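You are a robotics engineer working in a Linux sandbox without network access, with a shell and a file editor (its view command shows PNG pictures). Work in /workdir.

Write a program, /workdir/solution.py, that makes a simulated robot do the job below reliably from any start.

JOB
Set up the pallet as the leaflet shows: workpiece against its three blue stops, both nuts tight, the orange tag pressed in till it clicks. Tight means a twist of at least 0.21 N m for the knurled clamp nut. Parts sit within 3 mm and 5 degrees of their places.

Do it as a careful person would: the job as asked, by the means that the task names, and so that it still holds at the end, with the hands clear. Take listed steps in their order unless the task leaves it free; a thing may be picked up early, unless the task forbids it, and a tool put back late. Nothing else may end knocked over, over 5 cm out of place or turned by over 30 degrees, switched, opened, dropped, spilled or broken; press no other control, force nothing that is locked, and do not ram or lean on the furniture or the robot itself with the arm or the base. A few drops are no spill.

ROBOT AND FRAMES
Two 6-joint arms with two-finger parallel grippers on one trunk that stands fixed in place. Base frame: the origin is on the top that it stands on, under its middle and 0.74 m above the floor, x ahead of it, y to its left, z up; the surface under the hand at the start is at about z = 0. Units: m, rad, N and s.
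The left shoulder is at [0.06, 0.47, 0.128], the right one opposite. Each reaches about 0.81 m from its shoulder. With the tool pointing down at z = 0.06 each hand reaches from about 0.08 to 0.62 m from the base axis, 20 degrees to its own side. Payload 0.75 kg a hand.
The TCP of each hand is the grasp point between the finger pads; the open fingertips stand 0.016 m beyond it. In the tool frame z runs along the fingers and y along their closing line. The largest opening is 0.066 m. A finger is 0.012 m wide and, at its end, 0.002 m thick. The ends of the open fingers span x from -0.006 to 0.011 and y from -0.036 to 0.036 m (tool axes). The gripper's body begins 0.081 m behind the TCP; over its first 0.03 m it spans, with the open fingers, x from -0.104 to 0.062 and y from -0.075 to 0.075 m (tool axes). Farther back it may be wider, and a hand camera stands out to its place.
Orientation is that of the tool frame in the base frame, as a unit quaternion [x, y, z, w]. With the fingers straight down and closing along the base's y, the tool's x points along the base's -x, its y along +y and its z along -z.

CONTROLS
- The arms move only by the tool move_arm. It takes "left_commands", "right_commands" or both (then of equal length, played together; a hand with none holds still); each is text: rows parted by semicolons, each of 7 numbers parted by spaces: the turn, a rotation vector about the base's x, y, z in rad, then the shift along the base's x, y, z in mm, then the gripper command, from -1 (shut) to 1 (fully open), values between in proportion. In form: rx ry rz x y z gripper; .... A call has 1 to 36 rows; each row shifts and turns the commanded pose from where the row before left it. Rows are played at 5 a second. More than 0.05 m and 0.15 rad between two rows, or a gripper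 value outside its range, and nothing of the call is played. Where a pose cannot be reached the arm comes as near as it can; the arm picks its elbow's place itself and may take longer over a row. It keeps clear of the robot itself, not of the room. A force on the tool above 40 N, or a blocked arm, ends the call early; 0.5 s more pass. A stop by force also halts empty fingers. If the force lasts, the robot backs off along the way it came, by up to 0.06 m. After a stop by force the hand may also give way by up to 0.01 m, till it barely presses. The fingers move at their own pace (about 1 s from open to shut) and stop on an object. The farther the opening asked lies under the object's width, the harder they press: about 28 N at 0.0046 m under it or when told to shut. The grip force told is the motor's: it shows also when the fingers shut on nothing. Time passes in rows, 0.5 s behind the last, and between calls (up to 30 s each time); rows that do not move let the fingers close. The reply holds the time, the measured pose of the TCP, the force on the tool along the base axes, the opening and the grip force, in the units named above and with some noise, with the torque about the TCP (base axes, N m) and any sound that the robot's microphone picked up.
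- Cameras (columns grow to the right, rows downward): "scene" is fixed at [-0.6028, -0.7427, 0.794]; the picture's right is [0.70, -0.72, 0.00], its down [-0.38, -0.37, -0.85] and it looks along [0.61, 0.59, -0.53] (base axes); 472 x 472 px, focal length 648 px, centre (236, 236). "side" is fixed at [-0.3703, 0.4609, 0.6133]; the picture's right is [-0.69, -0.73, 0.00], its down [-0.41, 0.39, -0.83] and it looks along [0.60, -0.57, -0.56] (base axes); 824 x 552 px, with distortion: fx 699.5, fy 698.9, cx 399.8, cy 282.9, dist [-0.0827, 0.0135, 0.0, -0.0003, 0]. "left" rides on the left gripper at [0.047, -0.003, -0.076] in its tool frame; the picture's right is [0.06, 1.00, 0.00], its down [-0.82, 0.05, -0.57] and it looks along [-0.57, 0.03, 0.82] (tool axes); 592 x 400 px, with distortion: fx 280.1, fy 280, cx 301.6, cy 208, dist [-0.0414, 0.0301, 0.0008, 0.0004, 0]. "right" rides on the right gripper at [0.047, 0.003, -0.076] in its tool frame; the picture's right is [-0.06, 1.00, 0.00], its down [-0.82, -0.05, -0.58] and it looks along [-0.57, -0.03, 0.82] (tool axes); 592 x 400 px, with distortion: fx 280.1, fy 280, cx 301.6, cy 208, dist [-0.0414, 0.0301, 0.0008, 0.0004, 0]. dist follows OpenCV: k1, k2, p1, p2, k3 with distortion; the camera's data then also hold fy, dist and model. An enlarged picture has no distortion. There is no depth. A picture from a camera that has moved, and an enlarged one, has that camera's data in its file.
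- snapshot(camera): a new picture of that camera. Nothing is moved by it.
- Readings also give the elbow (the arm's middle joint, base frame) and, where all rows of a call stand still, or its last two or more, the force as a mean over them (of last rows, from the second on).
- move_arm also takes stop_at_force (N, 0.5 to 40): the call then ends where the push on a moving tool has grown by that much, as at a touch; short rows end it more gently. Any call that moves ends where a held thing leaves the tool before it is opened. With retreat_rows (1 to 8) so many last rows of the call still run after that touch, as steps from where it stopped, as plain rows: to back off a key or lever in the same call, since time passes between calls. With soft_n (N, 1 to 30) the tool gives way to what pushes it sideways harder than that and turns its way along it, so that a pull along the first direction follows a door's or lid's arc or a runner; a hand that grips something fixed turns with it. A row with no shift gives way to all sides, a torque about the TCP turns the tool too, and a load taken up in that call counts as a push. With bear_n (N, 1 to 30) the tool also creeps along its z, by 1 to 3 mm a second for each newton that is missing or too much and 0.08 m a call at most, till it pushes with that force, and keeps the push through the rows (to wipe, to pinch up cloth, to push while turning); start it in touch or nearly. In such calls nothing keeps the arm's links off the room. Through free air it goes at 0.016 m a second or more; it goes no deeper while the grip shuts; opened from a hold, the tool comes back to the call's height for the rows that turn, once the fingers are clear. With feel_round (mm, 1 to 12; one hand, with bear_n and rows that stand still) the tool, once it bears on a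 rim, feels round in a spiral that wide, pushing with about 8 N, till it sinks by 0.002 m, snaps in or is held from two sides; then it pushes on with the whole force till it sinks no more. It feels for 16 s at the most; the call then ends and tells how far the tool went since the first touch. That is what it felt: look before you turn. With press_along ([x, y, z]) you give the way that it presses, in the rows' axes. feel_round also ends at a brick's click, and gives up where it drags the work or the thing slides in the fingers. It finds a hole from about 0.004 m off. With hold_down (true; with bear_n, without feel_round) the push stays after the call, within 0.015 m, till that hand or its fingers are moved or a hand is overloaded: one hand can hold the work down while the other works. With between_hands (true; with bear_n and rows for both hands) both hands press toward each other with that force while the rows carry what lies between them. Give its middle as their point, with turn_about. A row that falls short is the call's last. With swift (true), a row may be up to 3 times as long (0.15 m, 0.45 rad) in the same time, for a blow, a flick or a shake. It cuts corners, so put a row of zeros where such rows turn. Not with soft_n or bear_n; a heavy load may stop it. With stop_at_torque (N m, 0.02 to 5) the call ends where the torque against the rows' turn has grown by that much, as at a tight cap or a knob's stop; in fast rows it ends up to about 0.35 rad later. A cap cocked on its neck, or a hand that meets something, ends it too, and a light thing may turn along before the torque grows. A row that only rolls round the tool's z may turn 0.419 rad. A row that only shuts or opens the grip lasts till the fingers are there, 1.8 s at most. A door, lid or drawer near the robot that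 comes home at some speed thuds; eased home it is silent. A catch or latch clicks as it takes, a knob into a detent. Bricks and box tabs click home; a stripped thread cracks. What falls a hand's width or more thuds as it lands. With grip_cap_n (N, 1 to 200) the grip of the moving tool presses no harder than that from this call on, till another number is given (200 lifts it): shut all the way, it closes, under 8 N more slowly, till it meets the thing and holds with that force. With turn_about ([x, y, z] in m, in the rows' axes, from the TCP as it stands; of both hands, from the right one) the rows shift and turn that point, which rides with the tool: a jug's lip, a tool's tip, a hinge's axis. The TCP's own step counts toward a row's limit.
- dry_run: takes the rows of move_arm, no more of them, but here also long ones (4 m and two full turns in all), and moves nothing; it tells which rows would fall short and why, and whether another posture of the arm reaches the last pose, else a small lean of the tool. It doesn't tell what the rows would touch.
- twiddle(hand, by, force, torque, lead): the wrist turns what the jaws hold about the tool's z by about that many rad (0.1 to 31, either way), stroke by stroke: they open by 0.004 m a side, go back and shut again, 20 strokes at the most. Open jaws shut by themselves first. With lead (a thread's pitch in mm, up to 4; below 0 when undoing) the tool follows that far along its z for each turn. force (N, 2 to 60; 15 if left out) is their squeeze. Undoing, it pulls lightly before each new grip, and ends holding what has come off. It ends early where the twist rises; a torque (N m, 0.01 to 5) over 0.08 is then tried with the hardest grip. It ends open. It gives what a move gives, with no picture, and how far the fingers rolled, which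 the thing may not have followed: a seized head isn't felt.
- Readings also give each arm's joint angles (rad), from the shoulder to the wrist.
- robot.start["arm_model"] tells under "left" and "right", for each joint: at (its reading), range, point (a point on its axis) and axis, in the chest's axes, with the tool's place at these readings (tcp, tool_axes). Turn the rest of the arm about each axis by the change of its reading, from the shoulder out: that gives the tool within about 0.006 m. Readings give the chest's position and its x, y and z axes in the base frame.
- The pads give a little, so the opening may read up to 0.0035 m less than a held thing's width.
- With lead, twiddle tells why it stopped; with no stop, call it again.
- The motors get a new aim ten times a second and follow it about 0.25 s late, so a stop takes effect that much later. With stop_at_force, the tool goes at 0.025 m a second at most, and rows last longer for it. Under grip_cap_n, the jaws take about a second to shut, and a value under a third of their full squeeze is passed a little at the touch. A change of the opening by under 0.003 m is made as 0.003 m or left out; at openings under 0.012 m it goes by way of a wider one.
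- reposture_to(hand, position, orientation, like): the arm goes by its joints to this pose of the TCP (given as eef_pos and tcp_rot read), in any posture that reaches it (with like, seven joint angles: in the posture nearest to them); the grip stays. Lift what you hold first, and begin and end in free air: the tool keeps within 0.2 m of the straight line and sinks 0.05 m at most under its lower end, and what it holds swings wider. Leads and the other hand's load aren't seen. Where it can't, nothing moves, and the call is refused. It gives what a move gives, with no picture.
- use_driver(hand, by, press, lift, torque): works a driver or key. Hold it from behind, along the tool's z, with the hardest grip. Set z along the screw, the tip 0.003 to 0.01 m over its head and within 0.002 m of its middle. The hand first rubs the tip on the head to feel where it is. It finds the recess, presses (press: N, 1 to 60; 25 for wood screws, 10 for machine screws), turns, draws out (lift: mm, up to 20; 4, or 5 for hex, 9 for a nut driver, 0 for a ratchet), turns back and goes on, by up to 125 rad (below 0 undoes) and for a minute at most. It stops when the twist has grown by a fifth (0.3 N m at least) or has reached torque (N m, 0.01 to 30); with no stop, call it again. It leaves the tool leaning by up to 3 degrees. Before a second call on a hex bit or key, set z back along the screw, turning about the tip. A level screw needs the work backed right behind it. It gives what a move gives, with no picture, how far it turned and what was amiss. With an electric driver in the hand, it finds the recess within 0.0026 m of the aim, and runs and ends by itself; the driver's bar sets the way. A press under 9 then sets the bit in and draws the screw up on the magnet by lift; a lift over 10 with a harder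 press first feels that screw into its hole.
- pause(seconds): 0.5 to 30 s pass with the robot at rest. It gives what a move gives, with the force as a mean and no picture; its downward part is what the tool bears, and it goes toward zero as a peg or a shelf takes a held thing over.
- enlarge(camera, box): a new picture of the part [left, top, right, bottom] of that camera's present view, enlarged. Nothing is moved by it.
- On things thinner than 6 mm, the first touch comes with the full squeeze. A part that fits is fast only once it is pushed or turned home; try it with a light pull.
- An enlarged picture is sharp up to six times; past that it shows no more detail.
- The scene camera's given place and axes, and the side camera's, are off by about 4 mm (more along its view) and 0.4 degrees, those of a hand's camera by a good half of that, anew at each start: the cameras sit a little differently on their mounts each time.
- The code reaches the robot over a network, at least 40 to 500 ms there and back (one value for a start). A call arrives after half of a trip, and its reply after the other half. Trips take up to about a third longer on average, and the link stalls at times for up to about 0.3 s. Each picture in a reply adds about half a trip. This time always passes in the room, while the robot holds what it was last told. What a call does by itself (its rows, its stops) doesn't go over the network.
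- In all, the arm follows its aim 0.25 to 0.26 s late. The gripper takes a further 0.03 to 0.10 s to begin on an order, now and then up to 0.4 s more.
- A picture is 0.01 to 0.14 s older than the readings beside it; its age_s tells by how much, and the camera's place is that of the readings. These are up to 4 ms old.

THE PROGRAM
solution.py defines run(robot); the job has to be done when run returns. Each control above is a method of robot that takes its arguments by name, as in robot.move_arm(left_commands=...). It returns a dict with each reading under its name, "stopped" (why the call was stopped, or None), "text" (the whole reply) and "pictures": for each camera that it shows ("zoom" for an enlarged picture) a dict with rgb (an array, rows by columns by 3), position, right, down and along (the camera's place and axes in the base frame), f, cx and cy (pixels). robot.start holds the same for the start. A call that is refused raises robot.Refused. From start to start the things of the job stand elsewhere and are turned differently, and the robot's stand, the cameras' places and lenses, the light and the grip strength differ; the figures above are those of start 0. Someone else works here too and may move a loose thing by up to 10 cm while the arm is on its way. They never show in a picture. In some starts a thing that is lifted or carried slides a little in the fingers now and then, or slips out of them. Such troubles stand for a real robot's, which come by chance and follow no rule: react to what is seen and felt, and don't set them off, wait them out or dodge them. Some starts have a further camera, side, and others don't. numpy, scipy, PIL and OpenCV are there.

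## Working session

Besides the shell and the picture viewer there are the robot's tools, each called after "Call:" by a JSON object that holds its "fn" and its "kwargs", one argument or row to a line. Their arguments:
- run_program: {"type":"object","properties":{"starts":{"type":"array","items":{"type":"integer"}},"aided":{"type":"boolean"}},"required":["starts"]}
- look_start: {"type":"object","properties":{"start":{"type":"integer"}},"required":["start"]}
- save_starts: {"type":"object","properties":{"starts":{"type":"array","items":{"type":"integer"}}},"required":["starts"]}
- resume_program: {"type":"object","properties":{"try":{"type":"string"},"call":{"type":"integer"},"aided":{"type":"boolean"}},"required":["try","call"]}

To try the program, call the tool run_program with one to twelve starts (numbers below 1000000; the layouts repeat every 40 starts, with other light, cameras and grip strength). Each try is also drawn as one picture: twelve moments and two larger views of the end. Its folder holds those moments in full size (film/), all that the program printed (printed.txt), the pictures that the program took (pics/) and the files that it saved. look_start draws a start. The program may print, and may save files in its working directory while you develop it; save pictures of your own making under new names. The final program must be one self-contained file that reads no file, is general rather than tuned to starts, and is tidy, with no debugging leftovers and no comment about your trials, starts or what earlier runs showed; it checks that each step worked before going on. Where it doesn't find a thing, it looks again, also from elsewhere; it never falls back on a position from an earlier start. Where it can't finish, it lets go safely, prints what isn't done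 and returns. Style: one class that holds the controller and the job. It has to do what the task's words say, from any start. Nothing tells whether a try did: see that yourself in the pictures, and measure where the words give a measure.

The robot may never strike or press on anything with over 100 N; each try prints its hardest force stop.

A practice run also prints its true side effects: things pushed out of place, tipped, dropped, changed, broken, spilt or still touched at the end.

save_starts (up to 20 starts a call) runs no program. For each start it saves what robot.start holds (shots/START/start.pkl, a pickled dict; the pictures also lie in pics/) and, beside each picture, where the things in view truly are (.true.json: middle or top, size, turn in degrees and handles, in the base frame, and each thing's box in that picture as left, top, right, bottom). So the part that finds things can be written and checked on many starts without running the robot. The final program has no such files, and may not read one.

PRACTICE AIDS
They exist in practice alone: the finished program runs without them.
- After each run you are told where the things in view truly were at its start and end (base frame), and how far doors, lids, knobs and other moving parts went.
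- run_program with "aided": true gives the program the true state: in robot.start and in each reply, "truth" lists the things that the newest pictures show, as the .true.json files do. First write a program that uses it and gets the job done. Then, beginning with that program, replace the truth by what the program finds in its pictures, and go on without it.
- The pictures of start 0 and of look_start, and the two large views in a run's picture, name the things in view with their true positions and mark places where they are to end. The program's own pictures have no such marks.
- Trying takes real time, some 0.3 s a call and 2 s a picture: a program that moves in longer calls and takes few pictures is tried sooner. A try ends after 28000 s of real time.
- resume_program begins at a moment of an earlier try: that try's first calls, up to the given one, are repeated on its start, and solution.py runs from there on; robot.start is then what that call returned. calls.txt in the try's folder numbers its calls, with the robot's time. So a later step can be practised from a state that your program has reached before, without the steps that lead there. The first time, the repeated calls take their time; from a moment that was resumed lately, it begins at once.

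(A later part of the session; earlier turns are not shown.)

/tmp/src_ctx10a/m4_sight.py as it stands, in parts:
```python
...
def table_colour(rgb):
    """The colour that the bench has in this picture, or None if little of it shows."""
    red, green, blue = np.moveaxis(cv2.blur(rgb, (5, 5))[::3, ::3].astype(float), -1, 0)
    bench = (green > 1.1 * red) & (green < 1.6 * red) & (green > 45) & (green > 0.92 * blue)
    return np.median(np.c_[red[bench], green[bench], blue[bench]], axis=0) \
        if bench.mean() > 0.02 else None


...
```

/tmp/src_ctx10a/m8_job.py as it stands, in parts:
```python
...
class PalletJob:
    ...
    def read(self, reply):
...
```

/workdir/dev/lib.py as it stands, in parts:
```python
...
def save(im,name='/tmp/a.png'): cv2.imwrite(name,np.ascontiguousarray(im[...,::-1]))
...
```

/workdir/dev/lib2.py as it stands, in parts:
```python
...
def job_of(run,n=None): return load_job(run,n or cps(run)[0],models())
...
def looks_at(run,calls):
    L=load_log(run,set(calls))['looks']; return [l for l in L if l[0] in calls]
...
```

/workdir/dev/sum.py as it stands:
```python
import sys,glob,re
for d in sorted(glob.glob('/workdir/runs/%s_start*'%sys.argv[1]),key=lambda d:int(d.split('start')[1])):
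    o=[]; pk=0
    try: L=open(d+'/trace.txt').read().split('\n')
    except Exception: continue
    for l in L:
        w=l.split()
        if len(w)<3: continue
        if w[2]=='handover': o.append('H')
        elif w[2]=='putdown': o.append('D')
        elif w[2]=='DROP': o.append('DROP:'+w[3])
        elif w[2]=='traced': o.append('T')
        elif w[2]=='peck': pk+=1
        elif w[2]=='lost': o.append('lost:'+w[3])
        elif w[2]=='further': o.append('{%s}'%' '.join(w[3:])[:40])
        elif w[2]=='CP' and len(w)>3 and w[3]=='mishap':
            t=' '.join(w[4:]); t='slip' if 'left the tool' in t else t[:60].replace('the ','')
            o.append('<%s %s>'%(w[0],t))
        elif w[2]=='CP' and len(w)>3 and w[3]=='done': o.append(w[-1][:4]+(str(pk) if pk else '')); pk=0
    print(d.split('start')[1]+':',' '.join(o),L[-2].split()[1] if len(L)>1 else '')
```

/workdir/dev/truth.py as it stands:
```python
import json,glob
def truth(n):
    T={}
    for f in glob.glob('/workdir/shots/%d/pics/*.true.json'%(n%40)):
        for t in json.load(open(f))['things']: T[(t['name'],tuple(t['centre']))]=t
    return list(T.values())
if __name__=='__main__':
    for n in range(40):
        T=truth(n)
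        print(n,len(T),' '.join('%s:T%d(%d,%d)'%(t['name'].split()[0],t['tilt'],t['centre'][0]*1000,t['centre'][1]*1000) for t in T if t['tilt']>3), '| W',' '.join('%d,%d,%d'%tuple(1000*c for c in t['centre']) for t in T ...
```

Call:
{"fn": "run_program", "kwargs": {
  "starts": [67,68,69,70,71,73,74,75,76,77,78,79]
}}

```text
start 67: the program ran to its end; ended at 1365 s after 758 calls; force stops 0; side effects: none; picture: runs/038_start67/film.png
truly, at the start (base frame, m): grid pallet middle [0.145, -0.04, 0.047], turned -90.0 degrees; rest pad middle [0.106, 0.221, 0.022], turned -90.0 degrees; rest pad middle [0.106, 0.175, 0.022], turned -90.0 degrees; rest pad middle [0.106, 0.129, 0.022], turned -90.0 degrees; stop pin middle [0.198, 0.221, 0.031], turned -90.0 degrees; stop pin middle [0.198, 0.175, 0.031], turned -90.0 degrees; stop pin middle [0.244, 0.073, 0.008], turned 179.0 degrees; heel post middle [0.279, 0.2, 0.03], turned 56.0 degrees; heel post middle [0.072, 0.196, 0.03], turned -102.0 degrees; datum ball middle [0.196, 0.255, 0.022], turned -163.0 degrees; datum ball middle [0.152, 0.175, 0.031], turned -90.0 degrees; aluminium workpiece middle [0.228, -0.29, 0.025], turned -100.0 degrees; strap clamp middle [0.135, -0.253, 0.019], turned -100.0 degrees; thick washer middle [0.072, -0.209, 0.023], turned -100.0 degrees; strap clamp middle [0.127, -0.292, 0.019], turned -100.0 degrees; thick washer middle [0.054, -0.311, 0.023], turned -100.0 degrees
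truly, at the end (base frame, m): grid pallet middle [0.145, -0.04, 0.047], turned -90.0 degrees; rest pad middle [0.145, -0.07, 0.025], turned 149.0 degrees; rest pad middle [0.145, -0.01, 0.025], turned -168.0 degrees; rest pad middle [0.175, -0.04, 0.026], turned 63.0 degrees; stop pin middle [0.205, -0.07, 0.035], turned 101.0 degrees; stop pin middle [0.205, -0.01, 0.035], turned 33.0 degrees; stop pin middle [0.175, 0.02, 0.035], turned -34.0 degrees; heel post middle [0.085, -0.07, 0.042], turned -103.0 degrees; heel post middle [0.085, -0.01, 0.042], turned -4.0 degrees; datum ball middle [0.085, 0.05, 0.035], turned -87.0 degrees; datum ball middle [0.205, -0.13, 0.035], turned 138.0 degrees; aluminium workpiece middle [0.168, -0.038, 0.05], turned -90.0 degrees; strap clamp middle [0.113, -0.07, 0.068], turned -91.0 degrees; thick washer middle [0.115, -0.069, 0.077], turned -3.0 degrees; strap clamp middle [0.114, -0.009, 0.068], turned -90.0 degrees; thick washer middle [0.115, -0.01, 0.077], turned 172.0 degrees
The pallet is set up.

start 68: the program ran to its end; ended at 1419 s after 872 calls; force stops 0; side effects: none; picture: runs/038_start68/film.png
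truly, at the start (base frame, m): grid pallet middle [0.145, -0.04, 0.047], turned -90.0 degrees; rest pad middle [0.106, 0.224, 0.022], turned -93.0 degrees; rest pad middle [0.103, 0.178, 0.022], turned -93.0 degrees; rest pad middle [0.1, 0.132, 0.022], turned -93.0 degrees; stop pin middle [0.197, 0.219, 0.031], turned -93.0 degrees; stop pin middle [0.238, 0.077, 0.008], turned 16.0 degrees; stop pin middle [0.192, 0.127, 0.031], turned -93.0 degrees; heel post middle [0.309, 0.203, 0.009], turned -94.0 degrees; heel post middle [0.241, 0.17, 0.038], turned -93.0 degrees; datum ball middle [0.152, 0.221, 0.031], turned -93.0 degrees; datum ball middle [0.149, 0.176, 0.031], turned -93.0 degrees; aluminium workpiece middle [0.209, -0.274, 0.025], turned -93.0 degrees; strap clamp middle [0.111, -0.25, 0.019], turned -93.0 degrees; thick washer middle [0.044, -0.214, 0.023], turned -93.0 degrees; strap clamp middle [0.109, -0.29, 0.019], turned -93.0 degrees; thick washer middle [0.038, -0.318, 0.023], turned -93.0 degrees
truly, at the end (base frame, m): grid pallet middle [0.145, -0.04, 0.047], turned -90.0 degrees; rest pad middle [0.145, -0.07, 0.025], turned 165.0 degrees; rest pad middle [0.145, -0.01, 0.025], turned 149.0 degrees; rest pad middle [0.175, -0.04, 0.026], turned 60.0 degrees; stop pin middle [0.205, -0.07, 0.035], turned 56.0 degrees; stop pin middle [0.175, 0.02, 0.035], turned -134.0 degrees; stop pin middle [0.205, -0.01, 0.035], turned -26.0 degrees; heel post middle [0.085, -0.01, 0.042], turned -121.0 degrees; heel post middle [0.085, -0.07, 0.042], turned -160.0 degrees; datum ball middle [0.085, 0.05, 0.035], turned -63.0 degrees; datum ball middle [0.205, -0.13, 0.035], turned 49.0 degrees; aluminium workpiece middle [0.168, -0.038,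 0.05], turned -90.0 degrees; strap clamp middle [0.114, -0.07, 0.068], turned -90.0 degrees; thick washer middle [0.115, -0.07, 0.077], turned -51.0 degrees; strap clamp middle [0.114, -0.01, 0.068], turned -91.0 degrees; thick washer middle [0.115, -0.01, 0.077], turned 174.0 degrees
rest pad: the rest pad has swung in the fingers
The pallet is set up.

start 69: the program ran to its end; ended at 1210 s after 818 calls; force stops 0; side effects: none; picture: runs/038_start69/film.png
truly, at the start (base frame, m): grid pallet middle [0.145, -0.04, 0.047], turned -90.0 degrees; rest pad middle [0.128, 0.224, 0.022], turned -88.0 degrees; rest pad middle [0.032, 0.174, 0.01], turned 92.0 degrees; rest pad middle [0.132, 0.132, 0.022], turned -88.0 degrees; stop pin middle [0.22, 0.228, 0.031], turned -88.0 degrees; stop pin middle [0.222, 0.182, 0.031], turned -88.0 degrees; stop pin middle [0.267, 0.098, 0.022], turned -30.0 degrees; heel post middle [0.266, 0.23, 0.038], turned -88.0 degrees; heel post middle [0.268, 0.184, 0.038], turned -88.0 degrees; datum ball middle [0.174, 0.226, 0.031], turned -88.0 degrees; datum ball middle [0.176, 0.18, 0.031], turned -88.0 degrees; aluminium workpiece middle [0.274, -0.277, 0.025], turned 76.0 degrees; strap clamp middle [0.208, -0.241, 0.019], turned 3.0 degrees; thick washer middle [0.1, -0.226, 0.023], turned -97.0 degrees; strap clamp middle [0.089, -0.271, 0.019], turned 76.0 degrees; thick washer middle [0.088, -0.329, 0.023], turned -97.0 degrees
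truly, at the end (base frame, m): grid pallet middle [0.145, -0.04, 0.047], turned -90.0 degrees; rest pad middle [0.145, -0.01, 0.025], turned -40.0 degrees; rest pad middle [0.145, -0.07, 0.025], turned 95.0 degrees; rest pad middle [0.175, -0.04, 0.026], turned 166.0 degrees; stop pin middle [0.175, 0.02, 0.035], turned 166.0 degrees; stop pin middle [0.205, -0.07, 0.035], turned 108.0 degrees; stop pin middle [0.205, -0.01, 0.035], turned -56.0 degrees; heel post middle [0.085, -0.01, 0.042], turned -6.0 degrees; heel post middle [0.085, -0.07, 0.042], turned 123.0 degrees; datum ball middle [0.085, 0.05, 0.035], turned -62.0 degrees; datum ball middle [0.205, -0.13, 0.035], turned 53.0 degrees; aluminium workpiece middle [0.168, -0.038, 0.05], turned -90.0 degrees; strap clamp middle [0.114, -0.069, 0.068], turned -90.0 degrees; thick washer middle [0.115, -0.07, 0.077], turned -4.0 degrees; strap clamp middle [0.114, -0.01, 0.068], turned -89.0 degrees; thick washer middle [0.116, -0.01, 0.077], turned -177.0 degrees
heel post: left arm: stopped in row 5 (left hand): the held thing left the tool; the commanded pose is now the measured one
heel post: the heel post has slipped out
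The pallet is set up.

start 70: the program ran to its end; ended at 1331 s after 887 calls; force stops 0; side effects: none; picture: runs/038_start70/film.png
truly, at the start (base frame, m): grid pallet middle [0.145, -0.04, 0.047], turned -90.0 degrees; rest pad middle [0.106, 0.221, 0.022], turned -90.0 degrees; rest pad middle [0.027, 0.173, 0.013], turned -150.0 degrees; rest pad middle [0.106, 0.129, 0.022], turned -90.0 degrees; stop pin middle [0.205, 0.251, 0.022], turned -155.0 degrees; stop pin middle [0.198, 0.175, 0.031], turned -90.0 degrees; stop pin middle [0.198, 0.129, 0.031], turned -90.0 degrees; heel post middle [0.279, 0.235, 0.03], turned -99.0 degrees; heel post middle [0.244, 0.175, 0.038], turned -90.0 degrees; datum ball middle [0.277, 0.095, 0.022], turned -14.0 degrees; datum ball middle [0.152, 0.175, 0.031], turned -90.0 degrees; aluminium workpiece middle [0.263, -0.265, 0.025], turned -88.0 degrees; strap clamp middle [0.163, -0.249, 0.019], turned -88.0 degrees; thick washer middle [0.093, -0.219, 0.023], turned -88.0 degrees; strap clamp middle [0.165, -0.289, 0.019], turned -88.0 degrees; thick washer middle [0.097, -0.323, 0.023], turned -88.0 degrees
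truly, at the end (base frame, m): grid pallet middle [0.145, -0.04, 0.047], turned -90.0 degrees; rest pad middle [0.145, -0.01, 0.025], turned 8.0 degrees; rest pad middle [0.145, -0.07, 0.025], turned -133.0 degrees; rest pad middle [0.175, -0.04, 0.026], turned 31.0 degrees; stop pin middle [0.175, 0.02, 0.035], turned -130.0 degrees; stop pin middle [0.205, -0.07, 0.035], turned 124.0 degrees; stop pin middle [0.205, -0.01, 0.035], turned 16.0 degrees; heel post middle [0.085, -0.01, 0.042], turned -74.0 degrees; heel post middle [0.085, -0.07, 0.042], turned 151.0 degrees; datum ball middle [0.205, -0.13, 0.035], turned -157.0 degrees; datum ball middle [0.085, 0.05, 0.035], turned 27.0 degrees; aluminium workpiece middle [0.168, -0.037, 0.05], turned -90.0 degrees; strap clamp middle [0.114, -0.07, 0.068], turned -90.0 degrees; thick washer middle [0.115, -0.069, 0.077], turned 18.0 degrees; strap clamp middle [0.114, -0.01, 0.068], turned 90.0 degrees; thick washer middle [0.115, -0.01, 0.077], turned 180.0 degrees
rest pad: left arm: stopped in row 5 (left hand): the held thing left the tool; the commanded pose is now the measured one
rest pad: the rest pad has slipped out
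rest pad: the rest pad is not where it was
heel post: left arm: stopped in row 5 (left hand): the held thing left the tool; the commanded pose is now the measured one
heel post: the heel post has slipped out
strap: right arm: stopped in row 8 (right hand): the held thing left the tool; the commanded pose is now the measured one
strap: the strap has slipped out
The pallet is set up.

start 71: the program ran to its end; ended at 1646 s after 969 calls; force stops 0; side effects: none; picture: runs/038_start71/film.png
truly, at the start (base frame, m): grid pallet middle [0.145, -0.04, 0.047], turned -90.0 degrees; rest pad middle [0.193, 0.254, 0.013], turned 102.0 degrees; rest pad middle [0.106, 0.175, 0.022], turned -90.0 degrees; rest pad middle [0.212, 0.085, 0.01], turned -176.0 degrees; stop pin middle [0.198, 0.221, 0.031], turned -90.0 degrees; stop pin middle [0.198, 0.175, 0.031], turned -90.0 degrees; stop pin middle [0.259, 0.068, 0.008], turned 1.0 degrees; heel post middle [0.278, 0.22, 0.03], turned 19.0 degrees; heel post middle [0.244, 0.175, 0.038], turned -90.0 degrees; datum ball middle [0.152, 0.221, 0.031], turned -90.0 degrees; datum ball middle [0.152, 0.175, 0.031], turned -90.0 degrees; aluminium workpiece middle [0.262, -0.26, 0.025], turned -85.0 degrees; strap clamp middle [0.162, -0.248, 0.019], turned -85.0 degrees; thick washer middle [0.09, -0.222, 0.023], turned -85.0 degrees; strap clamp middle [0.165, -0.288, 0.019], turned -85.0 degrees; thick washer middle [0.099, -0.326, 0.023], turned -85.0 degrees
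truly, at the end (base frame, m): grid pallet middle [0.145, -0.04, 0.047], turned -90.0 degrees; rest pad middle [0.145, -0.01, 0.025], turned 174.0 degrees; rest pad middle [0.175, -0.04, 0.026], turned 84.0 degrees; rest pad middle [0.145, -0.07, 0.025], turned -45.0 degrees; stop pin middle [0.205, -0.07, 0.035], turned 101.0 degrees; stop pin middle [0.205, -0.01, 0.035], turned -56.0 degrees; stop pin middle [0.175, 0.02, 0.035], turned -56.0 degrees; heel post middle [0.085, -0.01, 0.042], turned 47.0 degrees; heel post middle [0.085, -0.07, 0.042], turned -136.0 degrees; datum ball middle [0.205, -0.13, 0.035], turned 153.0 degrees; datum ball middle [0.085, 0.05, 0.035], turned 0.0 degrees; aluminium workpiece middle [0.168, -0.037, 0.05], turned -90.0 degrees; strap clamp middle [0.114, -0.07, 0.068], turned -90.0 degrees; thick washer middle [0.115, -0.07, 0.077], turned 149.0 degrees; strap clamp middle [0.114, -0.01, 0.068], turned -91.0 degrees; thick washer middle [0.115, -0.01, 0.077], turned -172.0 degrees
stop pin: left arm: stopped in row 13 (left hand): the held thing left the tool; the commanded pose is now the measured one
stop pin: the stop pin has slipped out
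datum ball: the datum ball is not to be made out in the fingers
heel post: left arm: stopped in row 6 (left hand): the held thing left the tool; the commanded pose is now the measured one
heel post: the heel post has slipped out
tag: the tag is not where it was
The pallet is set up.

start 73: the program ran to its end; ended at 1528 s after 824 calls; force stops 0; side effects: none; picture: runs/038_start73/film.png
truly, at the start (base frame, m): grid pallet middle [0.145, -0.04, 0.047], turned -90.0 degrees; rest pad middle [0.272, 0.294, 0.013], turned 137.0 degrees; rest pad middle [0.258, 0.047, 0.013], turned -25.0 degrees; rest pad middle [0.106, 0.129, 0.022], turned -90.0 degrees; stop pin middle [0.071, 0.245, 0.022], turned -173.0 degrees; stop pin middle [0.198, 0.175, 0.031], turned -90.0 degrees; stop pin middle [0.198, 0.129, 0.031], turned -90.0 degrees; heel post middle [0.184, 0.253, 0.03], turned -173.0 degrees; heel post middle [0.244, 0.175, 0.038], turned -90.0 degrees; datum ball middle [0.152, 0.221, 0.031], turned -90.0 degrees; datum ball middle [0.152, 0.175, 0.031], turned -90.0 degrees; aluminium workpiece middle [0.191, -0.248, 0.025], turned -88.0 degrees; strap clamp middle [0.1, -0.246, 0.019], turned -97.0 degrees; thick washer middle [0.036, -0.206, 0.023], turned -97.0 degrees; strap clamp middle [0.095, -0.286, 0.019], turned -97.0 degrees; thick washer middle [0.023, -0.309, 0.023], turned -97.0 degrees
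truly, at the end (base frame, m): grid pallet middle [0.145, -0.04, 0.047], turned -90.0 degrees; rest pad middle [0.145, -0.07, 0.025], turned -9.0 degrees; rest pad middle [0.145, -0.01, 0.025], turned -46.0 degrees; rest pad middle [0.175, -0.04, 0.026], turned 66.0 degrees; stop pin middle [0.175, 0.02, 0.035], turned -124.0 degrees; stop pin middle [0.205, -0.07, 0.035], turned 57.0 degrees; stop pin middle [0.205, -0.01, 0.035], turned 9.0 degrees; heel post middle [0.085, -0.01, 0.042], turned -129.0 degrees; heel post middle [0.085, -0.07, 0.042], turned -170.0 degrees; datum ball middle [0.205, -0.13, 0.035], turned 21.0 degrees; datum ball middle [0.085, 0.05, 0.035], turned 0.0 degrees; aluminium workpiece middle [0.168, -0.037, 0.05], turned -90.0 degrees; strap clamp middle [0.114, -0.07, 0.068], turned -90.0 degrees; thick washer middle [0.115, -0.07, 0.077], turned 77.0 degrees; strap clamp middle [0.114, -0.01, 0.068], turned -90.0 degrees; thick washer middle [0.115, -0.009, 0.077], turned 174.0 degrees
datum ball: left arm: stopped in row 5 (left hand): the held thing left the tool; the commanded pose is now the measured one
datum ball: the datum ball has slipped out
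The pallet is set up.

start 74: the program ran to its end; ended at 1128 s after 819 calls; force stops 0; side effects: none; picture: runs/038_start74/film.png
truly, at the start (base frame, m): grid pallet middle [0.145, -0.04, 0.047], turned -90.0 degrees; rest pad middle [0.09, 0.242, 0.022], turned -87.0 degrees; rest pad middle [0.092, 0.196, 0.022], turned -87.0 degrees; rest pad middle [0.094, 0.15, 0.022], turned -87.0 degrees; stop pin middle [0.114, 0.096, 0.022], turned -80.0 degrees; stop pin middle [0.184, 0.2, 0.031], turned -87.0 degrees; stop pin middle [0.186, 0.154, 0.031], turned -87.0 degrees; heel post middle [0.227, 0.248, 0.038], turned -87.0 degrees; heel post middle [0.23, 0.202, 0.038], turned -87.0 degrees; datum ball middle [0.28, 0.131, 0.022], turned -161.0 degrees; datum ball middle [0.138, 0.198, 0.031], turned -87.0 degrees; aluminium workpiece middle [0.227, -0.298, 0.025], turned 89.0 degrees; strap clamp middle [0.134, -0.246, 0.019], turned -92.0 degrees; thick washer middle [0.066, -0.211, 0.023], turned -92.0 degrees; strap clamp middle [0.133, -0.286, 0.019], turned -92.0 degrees; thick washer middle [0.063, -0.315, 0.023], turned -92.0 degrees
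truly, at the end (base frame, m): grid pallet middle [0.145, -0.04, 0.047], turned -90.0 degrees; rest pad middle [0.145, -0.07, 0.025], turned 173.0 degrees; rest pad middle [0.145, -0.01, 0.025], turned 156.0 degrees; rest pad middle [0.175, -0.04, 0.026], turned 149.0 degrees; stop pin middle [0.205, -0.01, 0.035], turned -34.0 degrees; stop pin middle [0.175, 0.02, 0.035], turned -137.0 degrees; stop pin middle [0.205, -0.07, 0.035], turned 129.0 degrees; heel post middle [0.085, -0.01, 0.042], turned 178.0 degrees; heel post middle [0.085, -0.07, 0.042], turned -172.0 degrees; datum ball middle [0.205, -0.13, 0.035], turned 51.0 degrees; datum ball middle [0.085, 0.05, 0.035], turned 34.0 degrees; aluminium workpiece middle [0.168, -0.038, 0.05], turned -90.0 degrees; strap clamp middle [0.114, -0.07, 0.068], turned -90.0 degrees; thick washer middle [0.115, -0.069, 0.077], turned -31.0 degrees; strap clamp middle [0.114, -0.01, 0.068], turned -90.0 degrees; thick washer middle [0.115, -0.01, 0.077], turned 148.0 degrees
heel post: left arm: stopped in row 5 (left hand): the held thing left the tool; the commanded pose is now the measured one
heel post: the heel post has slipped out
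nut: right arm: stopped in row 9 (right hand): the held thing left the tool; the commanded pose is now the measured one
nut: the nut has slipped out
nut: right arm: stopped in row 16 (right hand): the held thing left the tool; the commanded pose is now the measured one
nut: the nut has slipped out
The pallet is set up.

start 75: the program ran to its end; ended at 1277 s after 852 calls; force stops 0; side effects: none; picture: runs/038_start75/film.png
truly, at the start (base frame, m): grid pallet middle [0.145, -0.04, 0.047], turned -90.0 degrees; rest pad middle [0.106, 0.221, 0.022], turned -90.0 degrees; rest pad middle [0.106, 0.175, 0.022], turned -90.0 degrees; rest pad middle [0.109, 0.084, 0.01], turned 120.0 degrees; stop pin middle [0.198, 0.221, 0.031], turned -90.0 degrees; stop pin middle [0.198, 0.175, 0.031], turned -90.0 degrees; stop pin middle [0.198, 0.129, 0.031], turned -90.0 degrees; heel post middle [0.244, 0.221, 0.038], turned -90.0 degrees; heel post middle [0.244, 0.175, 0.038], turned -90.0 degrees; datum ball middle [0.149, 0.255, 0.022], turned -144.0 degrees; datum ball middle [0.152, 0.175, 0.031], turned -90.0 degrees; aluminium workpiece middle [0.249, -0.244, 0.025], turned -90.0 degrees; strap clamp middle [0.15, -0.224, 0.019], turned -90.0 degrees; thick washer middle [0.081, -0.192, 0.023], turned -90.0 degrees; strap clamp middle [0.15, -0.264, 0.019], turned -90.0 degrees; thick washer middle [0.081, -0.296, 0.023], turned -90.0 degrees
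truly, at the end (base frame, m): grid pallet middle [0.145, -0.04, 0.047], turned -90.0 degrees; rest pad middle [0.145, -0.01, 0.025], turned 17.0 degrees; rest pad middle [0.175, -0.04, 0.026], turned 153.0 degrees; rest pad middle [0.145, -0.07, 0.025], turned 132.0 degrees; stop pin middle [0.175, 0.02, 0.035], turned -79.0 degrees; stop pin middle [0.205, -0.07, 0.035], turned 120.0 degrees; stop pin middle [0.205, -0.01, 0.035], turned 78.0 degrees; heel post middle [0.085, -0.01, 0.042], turned -37.0 degrees; heel post middle [0.085, -0.07, 0.042], turned -128.0 degrees; datum ball middle [0.085, 0.05, 0.035], turned -113.0 degrees; datum ball middle [0.205, -0.13, 0.035], turned 126.0 degrees; aluminium workpiece middle [0.168, -0.037, 0.05], turned -91.0 degrees; strap clamp middle [0.114, -0.01, 0.068], turned -90.0 degrees; thick washer middle [0.115, -0.07, 0.077], turned -171.0 degrees; strap clamp middle [0.114, -0.07, 0.068], turned -90.0 degrees; thick washer middle [0.115, -0.009, 0.077], turned -131.0 degrees
datum ball: left arm: stopped in row 11 (left hand): the held thing left the tool; the commanded pose is now the measured one
datum ball: the datum ball has slipped out
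The pallet is set up.

start 76: the program ran to its end; ended at 1459 s after 676 calls; force stops 0; side effects: none; picture: runs/038_start76/film.png
truly, at the start (base frame, m): grid pallet middle [0.145, -0.04, 0.047], turned -90.0 degrees; rest pad middle [0.106, 0.221, 0.022], turned -90.0 degrees; rest pad middle [0.106, 0.175, 0.022], turned -90.0 degrees; rest pad middle [0.107, 0.087, 0.01], turned 1.0 degrees; stop pin middle [0.156, 0.252, 0.022], turned -23.0 degrees; stop pin middle [0.198, 0.175, 0.031], turned -90.0 degrees; stop pin middle [0.198, 0.129, 0.031], turned -90.0 degrees; heel post middle [0.277, 0.109, 0.03], turned -150.0 degrees; heel post middle [0.244, 0.175, 0.038], turned -90.0 degrees; datum ball middle [0.071, 0.15, 0.022], turned -20.0 degrees; datum ball middle [0.152, 0.175, 0.031], turned -90.0 degrees; aluminium workpiece middle [0.191, -0.25, 0.025], turned -85.0 degrees; strap clamp middle [0.091, -0.24, 0.019], turned -85.0 degrees; thick washer middle [0.019, -0.215, 0.023], turned -85.0 degrees; strap clamp middle [0.094, -0.28, 0.019], turned -85.0 degrees; thick washer middle [0.029, -0.318, 0.023], turned -85.0 degrees
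truly, at the end (base frame, m): grid pallet middle [0.145, -0.04, 0.047], turned -90.0 degrees; rest pad middle [0.145, -0.01, 0.026], turned 170.0 degrees; rest pad middle [0.175, -0.04, 0.026], turned -76.0 degrees; rest pad middle [0.145, -0.07, 0.026], turned -134.0 degrees; stop pin middle [0.175, 0.02, 0.035], turned 64.0 degrees; stop pin middle [0.205, -0.07, 0.035], turned 108.0 degrees; stop pin middle [0.205, -0.01, 0.035], turned 63.0 degrees; heel post middle [0.277, 0.109, 0.03], turned -150.0 degrees; heel post middle [0.244, 0.175, 0.038], turned -90.0 degrees; datum ball middle [0.085, 0.05, 0.035], turned 44.0 degrees; datum ball middle [0.205, -0.13, 0.035], turned 119.0 degrees; aluminium workpiece middle [0.191, -0.25, 0.025], turned -85.0 degrees; strap clamp middle [0.091, -0.24, 0.019], turned -85.0 degrees; thick washer middle [0.019, -0.215, 0.023], turned -85.0 degrees; strap clamp middle [0.094, -0.28, 0.019], turned -85.0 degrees; thick washer middle [0.029, -0.318, 0.023], turned -85.0 degrees
datum ball: the datum ball is not where it was
datum ball: the datum ball is not where it was
heel post: the heel post is not where it was
heel post: the heel post is not where it was
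heel post: the heel post is not where it was
heel post: the heel post is not where it was
heel post: the heel post is not where it was
heel post: the heel post is not where it was
heel post: the heel post is not where it was
heel post: the heel post is not where it was
heel post: the heel post is not where it was
heel post: the heel post is not where it was
heel post: the heel post is not where it was
heel post: the heel post is not where it was
heel post: the heel post is not where it was
heel post: the heel post is not where it was
Not done: heel post, heel post, workpiece, strap, strap, washer, washer, nut, nut, tag

start 77: the program ran to its end; ended at 1120 s after 767 calls; force stops 0; side effects: none; picture: runs/038_start77/film.png
truly, at the start (base frame, m): grid pallet middle [0.145, -0.04, 0.047], turned -90.0 degrees; rest pad middle [0.186, 0.254, 0.013], turned -97.0 degrees; rest pad middle [0.106, 0.175, 0.022], turned -90.0 degrees; rest pad middle [0.106, 0.129, 0.022], turned -90.0 degrees; stop pin middle [0.073, 0.242, 0.022], turned 172.0 degrees; stop pin middle [0.198, 0.175, 0.031], turned -90.0 degrees; stop pin middle [0.198, 0.129, 0.031], turned -90.0 degrees; heel post middle [0.278, 0.245, 0.03], turned -121.0 degrees; heel post middle [0.244, 0.175, 0.038], turned -90.0 degrees; datum ball middle [0.152, 0.221, 0.031], turned -90.0 degrees; datum ball middle [0.183, 0.098, 0.022], turned 83.0 degrees; aluminium workpiece middle [0.216, -0.303, 0.025], turned 176.0 degrees; strap clamp middle [0.116, -0.239, 0.019], turned -93.0 degrees; thick washer middle [0.049, -0.204, 0.023], turned -93.0 degrees; strap clamp middle [0.113, -0.279, 0.019], turned -93.0 degrees; thick washer middle [0.043, -0.307, 0.023], turned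 -93.0 degrees
truly, at the end (base frame, m): grid pallet middle [0.145, -0.04, 0.047], turned -90.0 degrees; rest pad middle [0.145, -0.07, 0.025], turned 3.0 degrees; rest pad middle [0.145, -0.01, 0.025], turned 169.0 degrees; rest pad middle [0.175, -0.04, 0.026], turned 11.0 degrees; stop pin middle [0.175, 0.02, 0.035], turned -156.0 degrees; stop pin middle [0.205, -0.07, 0.035], turned 104.0 degrees; stop pin middle [0.205, -0.01, 0.035], turned 33.0 degrees; heel post middle [0.085, -0.01, 0.042], turned 178.0 degrees; heel post middle [0.085, -0.07, 0.042], turned -164.0 degrees; datum ball middle [0.085, 0.05, 0.035], turned -24.0 degrees; datum ball middle [0.205, -0.13, 0.035], turned -50.0 degrees; aluminium workpiece middle [0.168, -0.038, 0.05], turned -91.0 degrees; strap clamp middle [0.114, -0.01, 0.068], turned -90.0 degrees; thick washer middle [0.115, -0.069, 0.077], turned -130.0 degrees; strap clamp middle [0.113, -0.07, 0.068], turned -91.0 degrees; thick washer middle [0.115, -0.01, 0.077], turned 135.0 degrees
strap: right arm: stopped in row 5 (right hand): the held thing left the tool; the commanded pose is now the measured one
strap: the strap has slipped out
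The pallet is set up.

start 78: the program ran to its end; ended at 1526 s after 938 calls; force stops 0; side effects: none; picture: runs/038_start78/film.png
truly, at the start (base frame, m): grid pallet middle [0.145, -0.04, 0.047], turned -90.0 degrees; rest pad middle [0.106, 0.221, 0.022], turned -90.0 degrees; rest pad middle [0.03, 0.165, 0.013], turned 99.0 degrees; rest pad middle [0.106, 0.129, 0.022], turned -90.0 degrees; stop pin middle [0.099, 0.253, 0.022], turned 76.0 degrees; stop pin middle [0.198, 0.175, 0.031], turned -90.0 degrees; stop pin middle [0.198, 0.129, 0.031], turned -90.0 degrees; heel post middle [0.244, 0.221, 0.038], turned -90.0 degrees; heel post middle [0.244, 0.175, 0.038], turned -90.0 degrees; datum ball middle [0.152, 0.221, 0.031], turned -90.0 degrees; datum ball middle [0.152, 0.175, 0.031], turned -90.0 degrees; aluminium workpiece middle [0.236, -0.276, 0.025], turned -100.0 degrees; strap clamp middle [0.142, -0.239, 0.019], turned -100.0 degrees; thick washer middle [0.08, -0.195, 0.023], turned -100.0 degrees; strap clamp middle [0.135, -0.278, 0.019], turned -100.0 degrees; thick washer middle [0.062, -0.298, 0.023], turned -100.0 degrees
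truly, at the end (base frame, m): grid pallet middle [0.145, -0.04, 0.047], turned -90.0 degrees; rest pad middle [0.145, -0.07, 0.025], turned 153.0 degrees; rest pad middle [0.175, -0.04, 0.026], turned 78.0 degrees; stop pin middle [0.175, 0.02, 0.035], turned 168.0 degrees; stop pin middle [0.205, -0.07, 0.035], turned 43.0 degrees; stop pin middle [0.205, -0.01, 0.035], turned 26.0 degrees; heel post middle [0.085, -0.01, 0.042], turned -48.0 degrees; heel post middle [0.085, -0.07, 0.042], turned -159.0 degrees; datum ball middle [0.085, 0.05, 0.035], turned -59.0 degrees; datum ball middle [0.205, -0.13, 0.035], turned 122.0 degrees; aluminium workpiece middle [0.168, -0.039, 0.05], turned -90.0 degrees; strap clamp middle [0.114, -0.07, 0.068], turned -90.0 degrees; thick washer middle [0.115, -0.07, 0.077], turned 165.0 degrees; strap clamp middle [0.114, -0.009, 0.068], turned -90.0 degrees; thick washer middle [0.115, -0.01, 0.077], turned -68.0 degrees; knurled clamp nut middle [0.115, -0.07, 0.088], turned -146.0 degrees
washer: no way to take what looks like a washer
washer: no way to take what looks like a washer
The pallet is set up.

start 79: the program ran to its end; ended at 1400 s after 818 calls; force stops 0; side effects: none; picture: runs/038_start79/film.png
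truly, at the start (base frame, m): grid pallet middle [0.145, -0.04, 0.047], turned -90.0 degrees; rest pad middle [0.106, 0.221, 0.022], turned -90.0 degrees; rest pad middle [0.106, 0.175, 0.022], turned -90.0 degrees; rest pad middle [0.101, 0.091, 0.009], turned -118.0 degrees; stop pin middle [0.074, 0.235, 0.022], turned -178.0 degrees; stop pin middle [0.198, 0.175, 0.031], turned -90.0 degrees; stop pin middle [0.198, 0.129, 0.031], turned -90.0 degrees; heel post middle [0.185, 0.252, 0.03], turned 84.0 degrees; heel post middle [0.244, 0.175, 0.038], turned -90.0 degrees; datum ball middle [0.152, 0.221, 0.031], turned -90.0 degrees; datum ball middle [0.152, 0.175, 0.031], turned -90.0 degrees; aluminium workpiece middle [0.237, -0.3, 0.025], turned -106.0 degrees; strap clamp middle [0.147, -0.253, 0.019], turned -106.0 degrees; thick washer middle [0.09, -0.203, 0.023], turned -106.0 degrees; strap clamp middle [0.136, -0.291, 0.019], turned -106.0 degrees; thick washer middle [0.061, -0.303, 0.023], turned -106.0 degrees
truly, at the end (base frame, m): grid pallet middle [0.145, -0.04, 0.047], turned -90.0 degrees; rest pad middle [0.145, -0.01, 0.025], turned -30.0 degrees; rest pad middle [0.175, -0.04, 0.026], turned 78.0 degrees; rest pad middle [0.145, -0.07, 0.025], turned -23.0 degrees; stop pin middle [0.175, 0.02, 0.035], turned 153.0 degrees; stop pin middle [0.205, -0.07, 0.035], turned 56.0 degrees; stop pin middle [0.205, -0.01, 0.035], turned 79.0 degrees; heel post middle [0.085, -0.01, 0.042], turned 126.0 degrees; heel post middle [0.085, -0.07, 0.042], turned -156.0 degrees; datum ball middle [0.085, 0.05, 0.035], turned -82.0 degrees; datum ball middle [0.205, -0.13, 0.035], turned 126.0 degrees; aluminium workpiece middle [0.168, -0.038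, 0.05], turned -90.0 degrees; strap clamp middle [0.114, -0.069, 0.068], turned -90.0 degrees; thick washer middle [0.115, -0.07, 0.077], turned 19.0 degrees; strap clamp middle [0.114, -0.01, 0.068], turned -91.0 degrees; thick washer middle [0.115, -0.01, 0.077], turned 153.0 degrees
nut: something is in the way of the right hand
The pallet is set up.
```

```bash
cd /workdir; python3 dev/sum.py 038; grep -n "strap" runs/038_start70/trace.txt | cut -c1-170 | head -30; ls runs/038_start70 runs/038_start70/film | head -60
```

```text
67: pad1 pad1 pad1 pin1 pin1 lost:stop H pin1 ball1 ball2 post1 post1 work stra1 stra1 wash1 wash1 nut1 nut1 tag2 t1358
68: pad1 pad1 <131 rest pad has swung in fingers> H H pad2 pin2 pin2 lost:stop D lost:stop H pin1 ball4 ball2 post1 lost:heel H post1 work stra2 stra1 wash2 wash1 nut2 nut1 tag2 t1413
69: pad1 pad1 lost:rest H pad2 pin1 pin1 pin2 ball1 ball2 <322 slip> lost:heel {the heel post has slipped out} post1 post1 work stra1 stra1 wash1 wash1 nut2 nut1 tag2 t1204
70: pad1 pad1 lost:rest H <122 slip> lost:rest {the rest pad has slipped out} lost:rest lost:rest <147 rest pad is not where it was> lost:rest pad2 pin1 pin1 pin1 ball2 ball2 <350 slip> lost:heel {the heel post has slipped out} post1 post1 work stra1 <486 slip> lost:strap {the strap has slipped out} lost:strap stra1 wash1 wash1 nut2 lost:nut H nut1 tag3 t1324
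71: pad1 pad1 lost:rest H pad2 <171 slip> lost:stop {the stop pin has slipped out} pin1 pin1 lost:stop H pin1 <301 datum ball is not to be made out in fingers> D lost:datum ball1 H ball1 post1 <440 slip> lost:heel {the heel post has slipped out} post1 work stra1 stra1 wash2 wash2 nut2 nut1 lost:tag lost:tag lost:tag <886 tag is not where it was> lost:tag H tag2 t1639
73: pad1 lost:rest H pad2 lost:rest H pad1 pin1 pin1 pin1 <272 slip> lost:datum {the datum ball has slipped out} ball2 lost:datum H ball1 post1 post1 work stra1 stra1 wash1 wash1 nut3 nut1 tag3 t1521
74: pad1 pad1 pad1 pin1 pin1 pin1 ball1 ball1 post1 <294 slip> lost:heel {the heel post has slipped out} post1 work stra1 stra1 wash1 wash1 <486 slip> lost:nut {the nut has slipped out} lost:nut H <517 slip> lost:nut {the nut has slipped out} nut2 nut1 tag2 t1121
75: pad1 pad2 lost:rest D lost:rest H pad2 pin1 pin2 pin1 ball1 <314 slip> lost:datum {the datum ball has slipped out} lost:datum H ball1 post1 post1 work stra1 stra1 wash1 wash1 nut1 nut1 tag3 t1270
76: lost:rest pad1 pad3 H pad2 pin1 pin2 pin1 lost:datum <253 datum ball is not where it was> lost:datum <274 datum ball is not where it was> ball1 ball1 lost:heel <445 heel post is not where it was> T lost:heel <464 heel post is not where it was> T lost:heel <482 heel post is not where it was> T lost:heel <499 heel post is not where it was> T lost:heel <516 heel post is not where it was> T lost:heel <533 heel post is not where it was> T lost:heel <551 heel post is not where it was> T lost:heel <568 heel post is not where it was> T lost:heel <585 heel post is not where it was> T lost:heel <602 heel post is not where it was> T lost:heel <622 heel post is not where it was> T lost:heel <640 heel post is not where it was> T lost:heel <657 heel post is not where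 it was> T lost:heel <674 heel post is not where it was> t1450
77: pad1 pad1 pad1 pin1 pin1 pin1 ball2 ball1 post1 post1 work <386 slip> lost:strap {the strap has slipped out} stra2 stra1 wash1 wash1 nut1 nut1 tag2 t1114
78: pad1 pad1 lost:rest H pad1 pin1 pin2 pin1 ball1 ball2 post1 post2 work stra1 stra1 wash1 lost:washer <495 no way to take what looks like a washer> lost:washer <510 no way to take what looks like a washer> wash1 nut1 nut1 lost:tag H tag2 t1519
79: pad2 pad1 lost:rest H H pad1 pin2 pin1 pin1 ball1 ball2 post1 post2 work stra2 stra1 wash1 wash1 <561 something is in way of right hand> nut1 nut1 tag2 t1393
1:52 t92 found strap [ 161.98 -248.68   19.01] [ 0. -0.  1.] 0.84 0.93
2:52 t92 found strap [ 163.46 -288.54   19.01] [ 0. -0.  1.] 0.83 0.94
243:455 t726 refit strap 0.95 0.93 256 [-0.    0.01 -0.01  0.35  0.26 -0.26]
244:457 t728 refit strap 0.96 0.95 251 [ 0.    0.    0.01 -0.31 -0.12 -0.13]
245:459 t730 grip right strap 22 21.6 30.017146737641752
252:470 t742 peck strap [-0.25 -0.57 -5.74] [0.9, 3.7, 0.4]
253:472 t744 refit strap 0.98 0.68 191 [-0.21  0.59  0.11 -0.06 -0.03  0.06]
256:476 t747 refit strap 0.93 0.74 244 [ 0.    0.04 -0.05 -0.42  0.26  0.87]
257:476 t747 misfit strap [-0.04  0.   -0.05 -0.26 -0.42  0.87]
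258:476 t747 CP done strap
260:479 t752 refit strap 0.95 0.9 253 [-0.    0.01 -0.13  0.18 -0.01 -0.43]
261:481 t754 refit strap 0.96 0.92 247 [-0.01  0.01  0.   -0.18 -0.11  0.02]
262:483 t756 grip right strap 22 21.3 30.012693581300773
267:487 t762 lost strap [143.84 -65.55 127.67]
268:487 t762 further the strap has slipped out
269:499 t780 found strap [ 197.55 -175.23   13.05] [-0.01  0.28  0.96] 0.89 0.77
270:507 t795 lost strap [ 197.55 -175.23   13.05]
271:507 t795 found strap [ 197.53 -174.92   13.1 ] [-0.01  0.28  0.96] 0.86 0.81
273:510 t804 refit strap 0.77 0.97 200 [-0.    0.    0.13 -0.14  0.41  0.02]
274:512 t806 refit strap 0.79 0.97 196 [-0.   -0.    0.06  0.31 -0.33  0.1 ]
275:514 t809 grip right strap 22 21.6 29.0
282:530 t827 peck strap [ 0.22 -0.4  -5.86] [-0.4, 3.9, 0.6]
283:532 t829 refit strap 0.87 0.87 142 [-0.06 -0.13  0.01  0.01 -0.02 -0.1 ]
286:536 t832 refit strap 0.87 0.92 196 [-0.   -0.    0.35 -0.06 -0.24  0.64]
287:536 t832 misfit strap [ 0.   -0.    0.35  0.24 -0.06  0.64]
288:536 t832 CP done strap
runs/038_start70:
calls.txt
cp103.pkl
cp122.pkl
cp147.pkl
cp200.pkl
cp227.pkl
cp257.pkl
cp285.pkl
cp315.pkl
cp342.pkl
cp350.pkl
cp391.pkl
cp426.pkl
cp452.pkl
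cp476.pkl
cp486.pkl
cp52.pkl
cp536.pkl
cp560.pkl
cp588.pkl
cp696.pkl
cp79.pkl
cp831.pkl
cp886.pkl
film
film.png
log.pkl
pics
printed.txt
solution.py
trace.txt

runs/038_start70/film:
00_0s.png
01_36s.png
02_92s.png
03_140s.png
04_208s.png
05_329s.png
06_457s.png
07_705s.png
08_825s.png
09_966s.png
10_1197s.png
11_1331s.png
```

```bash
cd /workdir && grep -n "datum\|heel\|leaflet" runs/038_start76/trace.txt | sed -E 's/ +/ /g' | cut -c1-150 | head -60
```

```text
7:52 t108 found datum ball [ 68.66 149.18 18. ] [-0. 0. 1.] 0.63 0.46
8:52 t108 found datum ball [149.57 173.93 27. ] [-0. -0. 1.] 0.86 0.42
15:52 t108 leaflet [360.61 0.39] 3.7049498058095103 [5, 8] 14
134:251 t499 refit datum ball 0.47 0.57 90 [ 0. -0.02 -0. -0.42 -0.42 -0.17]
135:253 t502 refit datum ball 0.42 0.69 92 [-0.01 -0.01 0. 0.14 0.39 -0.22]
136:253 t502 lost datum ball [ 68.24 148.76 17.83]
137:253 t502 CP mishap the datum ball is not where it was
138:268 t535 found datum ball [ 68.19 149.07 18. ] [-0. -0. 1.] 0.56 0.65
140:272 t549 refit datum ball 0.47 0.67 90 [-0. -0.01 -0. -0.02 0.07 -0.16]
141:274 t552 refit datum ball 0.42 0.63 92 [-0.01 -0.01 -0. 0.35 -0.12 -0.16]
142:274 t552 lost datum ball [ 68.17 149.14 17.84]
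143:274 t552 CP mishap the datum ball is not where it was
144:289 t586 found datum ball [ 68.39 148.77 18. ] [-0. -0. 1.] 0.56 0.55
146:293 t601 refit datum ball 0.68 0.58 83 [ 0.02 0. -0. -0.04 0.14 -0.88]
147:295 t604 refit datum ball 0.71 0.61 86 [-0.01 0.01 -0. -0.06 0.01 0.2 ]
148:297 t608 grip left datum ball 16 14.5 24.899786086472055
155:309 t629 peck datum ball [-0.48 2.61 -7.32] [1.9, -2.8, 3.7]
156:311 t631 refit datum ball 0.72 0.16 44 [-1.9 -0.81 -0.02 0.5 -1.7 -1.13]
159:315 t635 refit datum ball 0.82 0.67 85 [ 0.63 -0.07 -0.01 0.06 0.1 -0.07]
160:315 t635 misfit datum ball [ 0.07 0.63 -0. -0.1 0.06 -0.07]
161:315 t635 CP done datum ball
163:318 t643 refit datum ball 0.57 0.2 77 [ 0.01 -0.01 -0. -0.33 0.15 0.4 ]
164:320 t646 refit datum ball 0.61 0.2 79 [ 0.02 -0.02 -0. -0.01 -0.08 0.11]
165:322 t650 grip left datum ball 16 14.6 30.608838660753804
172:336 t672 peck datum ball [-0.12 0.36 -6.09] [0.1, -4.2, 1.0]
173:338 t674 refit datum ball 0.95 -0.01 38 [-1.02 0.83 -0. -0. 0.1 -0.47]
176:342 t678 refit datum ball 0.85 -0.09 75 [-0.3 -0.25 -0. -0.19 0.19 -0.49]
177:342 t678 misfit datum ball [ 0.25 -0.3 -0. -0.19 -0.19 -0.49]
178:342 t678 CP done datum ball
179:441 t898 found heel post [276.5 108.08 31. ] [ 0. -0. 1.] 0.57 0.16
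181:445 t917 refit heel post 0.78 -0.59 93 [ 0.04 -0.04 0. -1.87 -0.39 -0.11]
182:445 t917 lost heel post [276.5 108.08 31. ]
183:445 t917 CP mishap the heel post is not where it was
184:459 t949 traced heel post [274.42 107.87 30.41] 0.6740384011680365
186:462 t956 refit heel post 0.64 -0.14 92 [-0.07 -0.05 0. -0.25 -0.19 0.21]
187:464 t959 refit heel post 0.72 -0.55 98 [-0.11 -0.1 -0. 0.1 -0.23 0.05]
188:464 t959 lost heel post [274.15 107.71 30.62]
189:464 t959 CP mishap the heel post is not where it was
190:479 t992 traced heel post [274.22 107.94 30.62] 0.6614818040492741
192:482 t1002 refit heel post 0.62 -0.53 92 [-0.02 -0. 0. -0.09 -0.21 0.22]
193:482 t1002 lost heel post [274.22 107.94 30.62]
194:482 t1002 CP mishap the heel post is not where it was
195:496 t1031 traced heel post [274.34 108.06 30.48] 0.6428852588793623
197:499 t1040 refit heel post 0.59 -0.51 93 [-0.04 -0.05 0. 0.05 -0.45 0.2 ]
198:499 t1040 lost heel post [274.34 108.06 30.48]
199:499 t1040 CP mishap the heel post is not where it was
200:513 t1072 traced heel post [274.53 107.94 30.4 ] 0.6324000873711112
202:516 t1081 refit heel post 0.65 -0.52 93 [-0.02 0.02 0. 0.05 -0.11 0.18]
203:516 t1081 lost heel post [274.53 107.94 30.4 ]
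204:516 t1081 CP mishap the heel post is not where it was
205:530 t1110 traced heel post [274.28 107.79 30.43] 0.6735197081806092
207:533 t1120 refit heel post 0.6 -0.63 93 [-0.03 0.03 0. 0.3 -0.11 0.27]
208:533 t1120 lost heel post [274.28 107.79 30.43]
209:533 t1120 CP mishap the heel post is not where it was
210:547 t1150 traced heel post [274.22 108.24 30.45] 0.6691905982271542
212:551 t1165 refit heel post 0.49 -0.66 95 [-0.05 0.03 0. 0.22 -0.63 0.93]
213:551 t1165 lost heel post [274.22 108.24 30.45]
214:551 t1165 CP mishap the heel post is not where it was
215:565 t1195 traced heel post [274.31 107.9 30.68] 0.678178217383292
217:568 t1206 refit heel post 0.72 -0.61 93 [-0.03 -0.08 0. 0.04 -0.1 0.08]
```

```bash
cd /workdir && cat > /tmp/a.py <<'E'
exec(open('/workdir/dev/lib2.py').read())
run='038_start76'
J=job_of(run); print([(a.name,np.array(a.tints).round(2)[:14].tolist()) for a in J.arms][0]); print(np.median(J.arms[0].tints,axis=0),np.median(J.arms[1].tints,axis=0))
L=looks_at(run,[253,445,462,431,433,435,437,20,22])
COL=np.uint8([[60,140,110],[240,230,170],[230,230,230],[120,120,120],[0,0,0],[0,0,255],[255,0,0],[0,255,0],[255,140,0],[140,80,20],[255,0,255],[0,0,90],[0,255,255],[90,90,90]])
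ims=[]
for l in L[:6]:
    v=l[1]; ims.append(np.vstack([cv2.resize(np.clip(v.rgb,0,255).astype(np.uint8),(400,270)),cv2.resize(COL[v.labels],(400,270),interpolation=0)])); print(l[0],v.arm,table_colour(v.rgb))
save('/tmp/a.png',np.vstack([np.hstack(ims[:3]),np.hstack(ims[3:6])])) if len(ims)==6 else print(len(ims))
E
rm -f /tmp/a.png; grep -n "def save\|def tile" -A4 dev/lib.py; python3 /tmp/a.py
```

```text
19:def save(im,name='/tmp/a.png'): cv2.imwrite(name,np.ascontiguousarray(im[...,::-1]))
20:def tile(ims,n):
21-    h=max(i.shape[0] for i in ims); w=max(i.shape[1] for i in ims); W=np.zeros((h*-(-len(ims)//n),w*n,3),'u1')
22-    for k,i in enumerate(ims): W[k//n*h:k//n*h+i.shape[0],k%n*w:k%n*w+i.shape[1]]=i
23-    return W
24-PAL=np.array([(40,110,80),(220,200,150),(200,200,220),(100,100,110),(0,0,0),(0,60,255),(255,0,0),(0,255,0),(255,128,0),(150,100,0),(255,0,255),(70,0,70)],'u1')
('left', [[0.99, 1.0, 1.12], [0.99, 1.0, 1.16], [0.99, 1.0, 1.09], [0.99, 1.0, 1.13], [1.0, 1.0, 1.11], [0.99, 1.0, 1.14], [0.98, 1.0, 1.16], [0.98, 1.0, 1.16], [0.98, 1.0, 1.15], [0.98, 1.0, 1.14], [0.99, 1.0, 1.13], [0.99, 1.0, 1.13]])
[0.99 1.   1.14] [1.01 1.   0.97]
253 left [ 76.3  101.01  91.37]
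431 right [ 77.88 100.02  90.69]
433 right [78.04 99.68 90.51]
435 right [77.7  99.94 90.37]
437 right [76.6  99.71 89.83]
445 left [ 88.48 116.56 105.32]Traceback (most recent call last):
  File "/tmp/a.py", line 9, in <module>
    save('/tmp/a.png',np.vstack([np.hstack(ims[:3]),np.hstack(ims[3:6])])) if len(ims)==6 else print(len(ims))
    ~~~~^^^^^^^^^^^^^^^^^^^^^^^^^^^^^^^^^^^^^^^^^^^^^^^^^^^^^^^^^^^^^^^^^^
  File "<string>", line 19, in save
TypeError: string indices must be integers, not 'tuple'
```

```bash
cd /workdir && sed -i "s#save('/tmp/a.png',np.vstack(\[np.hstack(ims\[:3\]),np.hstack(ims\[3:6\])\]))#save(tile(ims,3))#; s#\[253,445,462,431,433,435,437,20,22\]#[253,445,462,14,16,20]#" /tmp/a.py && rm -f /tmp/a.png && python3 /tmp/a.py | tail -6
```

```text
('left', [[0.99, 1.0, 1.12], [0.99, 1.0, 1.16], [0.99, 1.0, 1.09], [0.99, 1.0, 1.13], [1.0, 1.0, 1.11], [0.99, 1.0, 1.14], [0.98, 1.0, 1.16], [0.98, 1.0, 1.16], [0.98, 1.0, 1.15], [0.98, 1.0, 1.14], [0.99, 1.0, 1.13], [0.99, 1.0, 1.13]])
[0.99 1.   1.14] [1.01 1.   0.97]
253 left [ 76.3  101.01  91.37]
445 left [ 88.48 116.56 105.32]
462 left [ 83.   109.84  99.68]
3
```

View /tmp/a.png

```text
The path /tmp/a.png does not exist. Please provide a valid path.
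```

```bash
cd /workdir && sed -i "s#\[253,445,462,14,16,20\]#[253,445,462,15,17,21]#" /tmp/a.py && rm -f /tmp/a.png && python3 /tmp/a.py | tail -6
```

```text
15 left [ 72.64 100.02 100.04]
17 left [ 78.91 105.37  99.01]
21 left [ 72.77 100.26  97.97]
253 left [ 76.3  101.01  91.37]
445 left [ 88.48 116.56 105.32]
462 left [ 83.   109.84  99.68]
```

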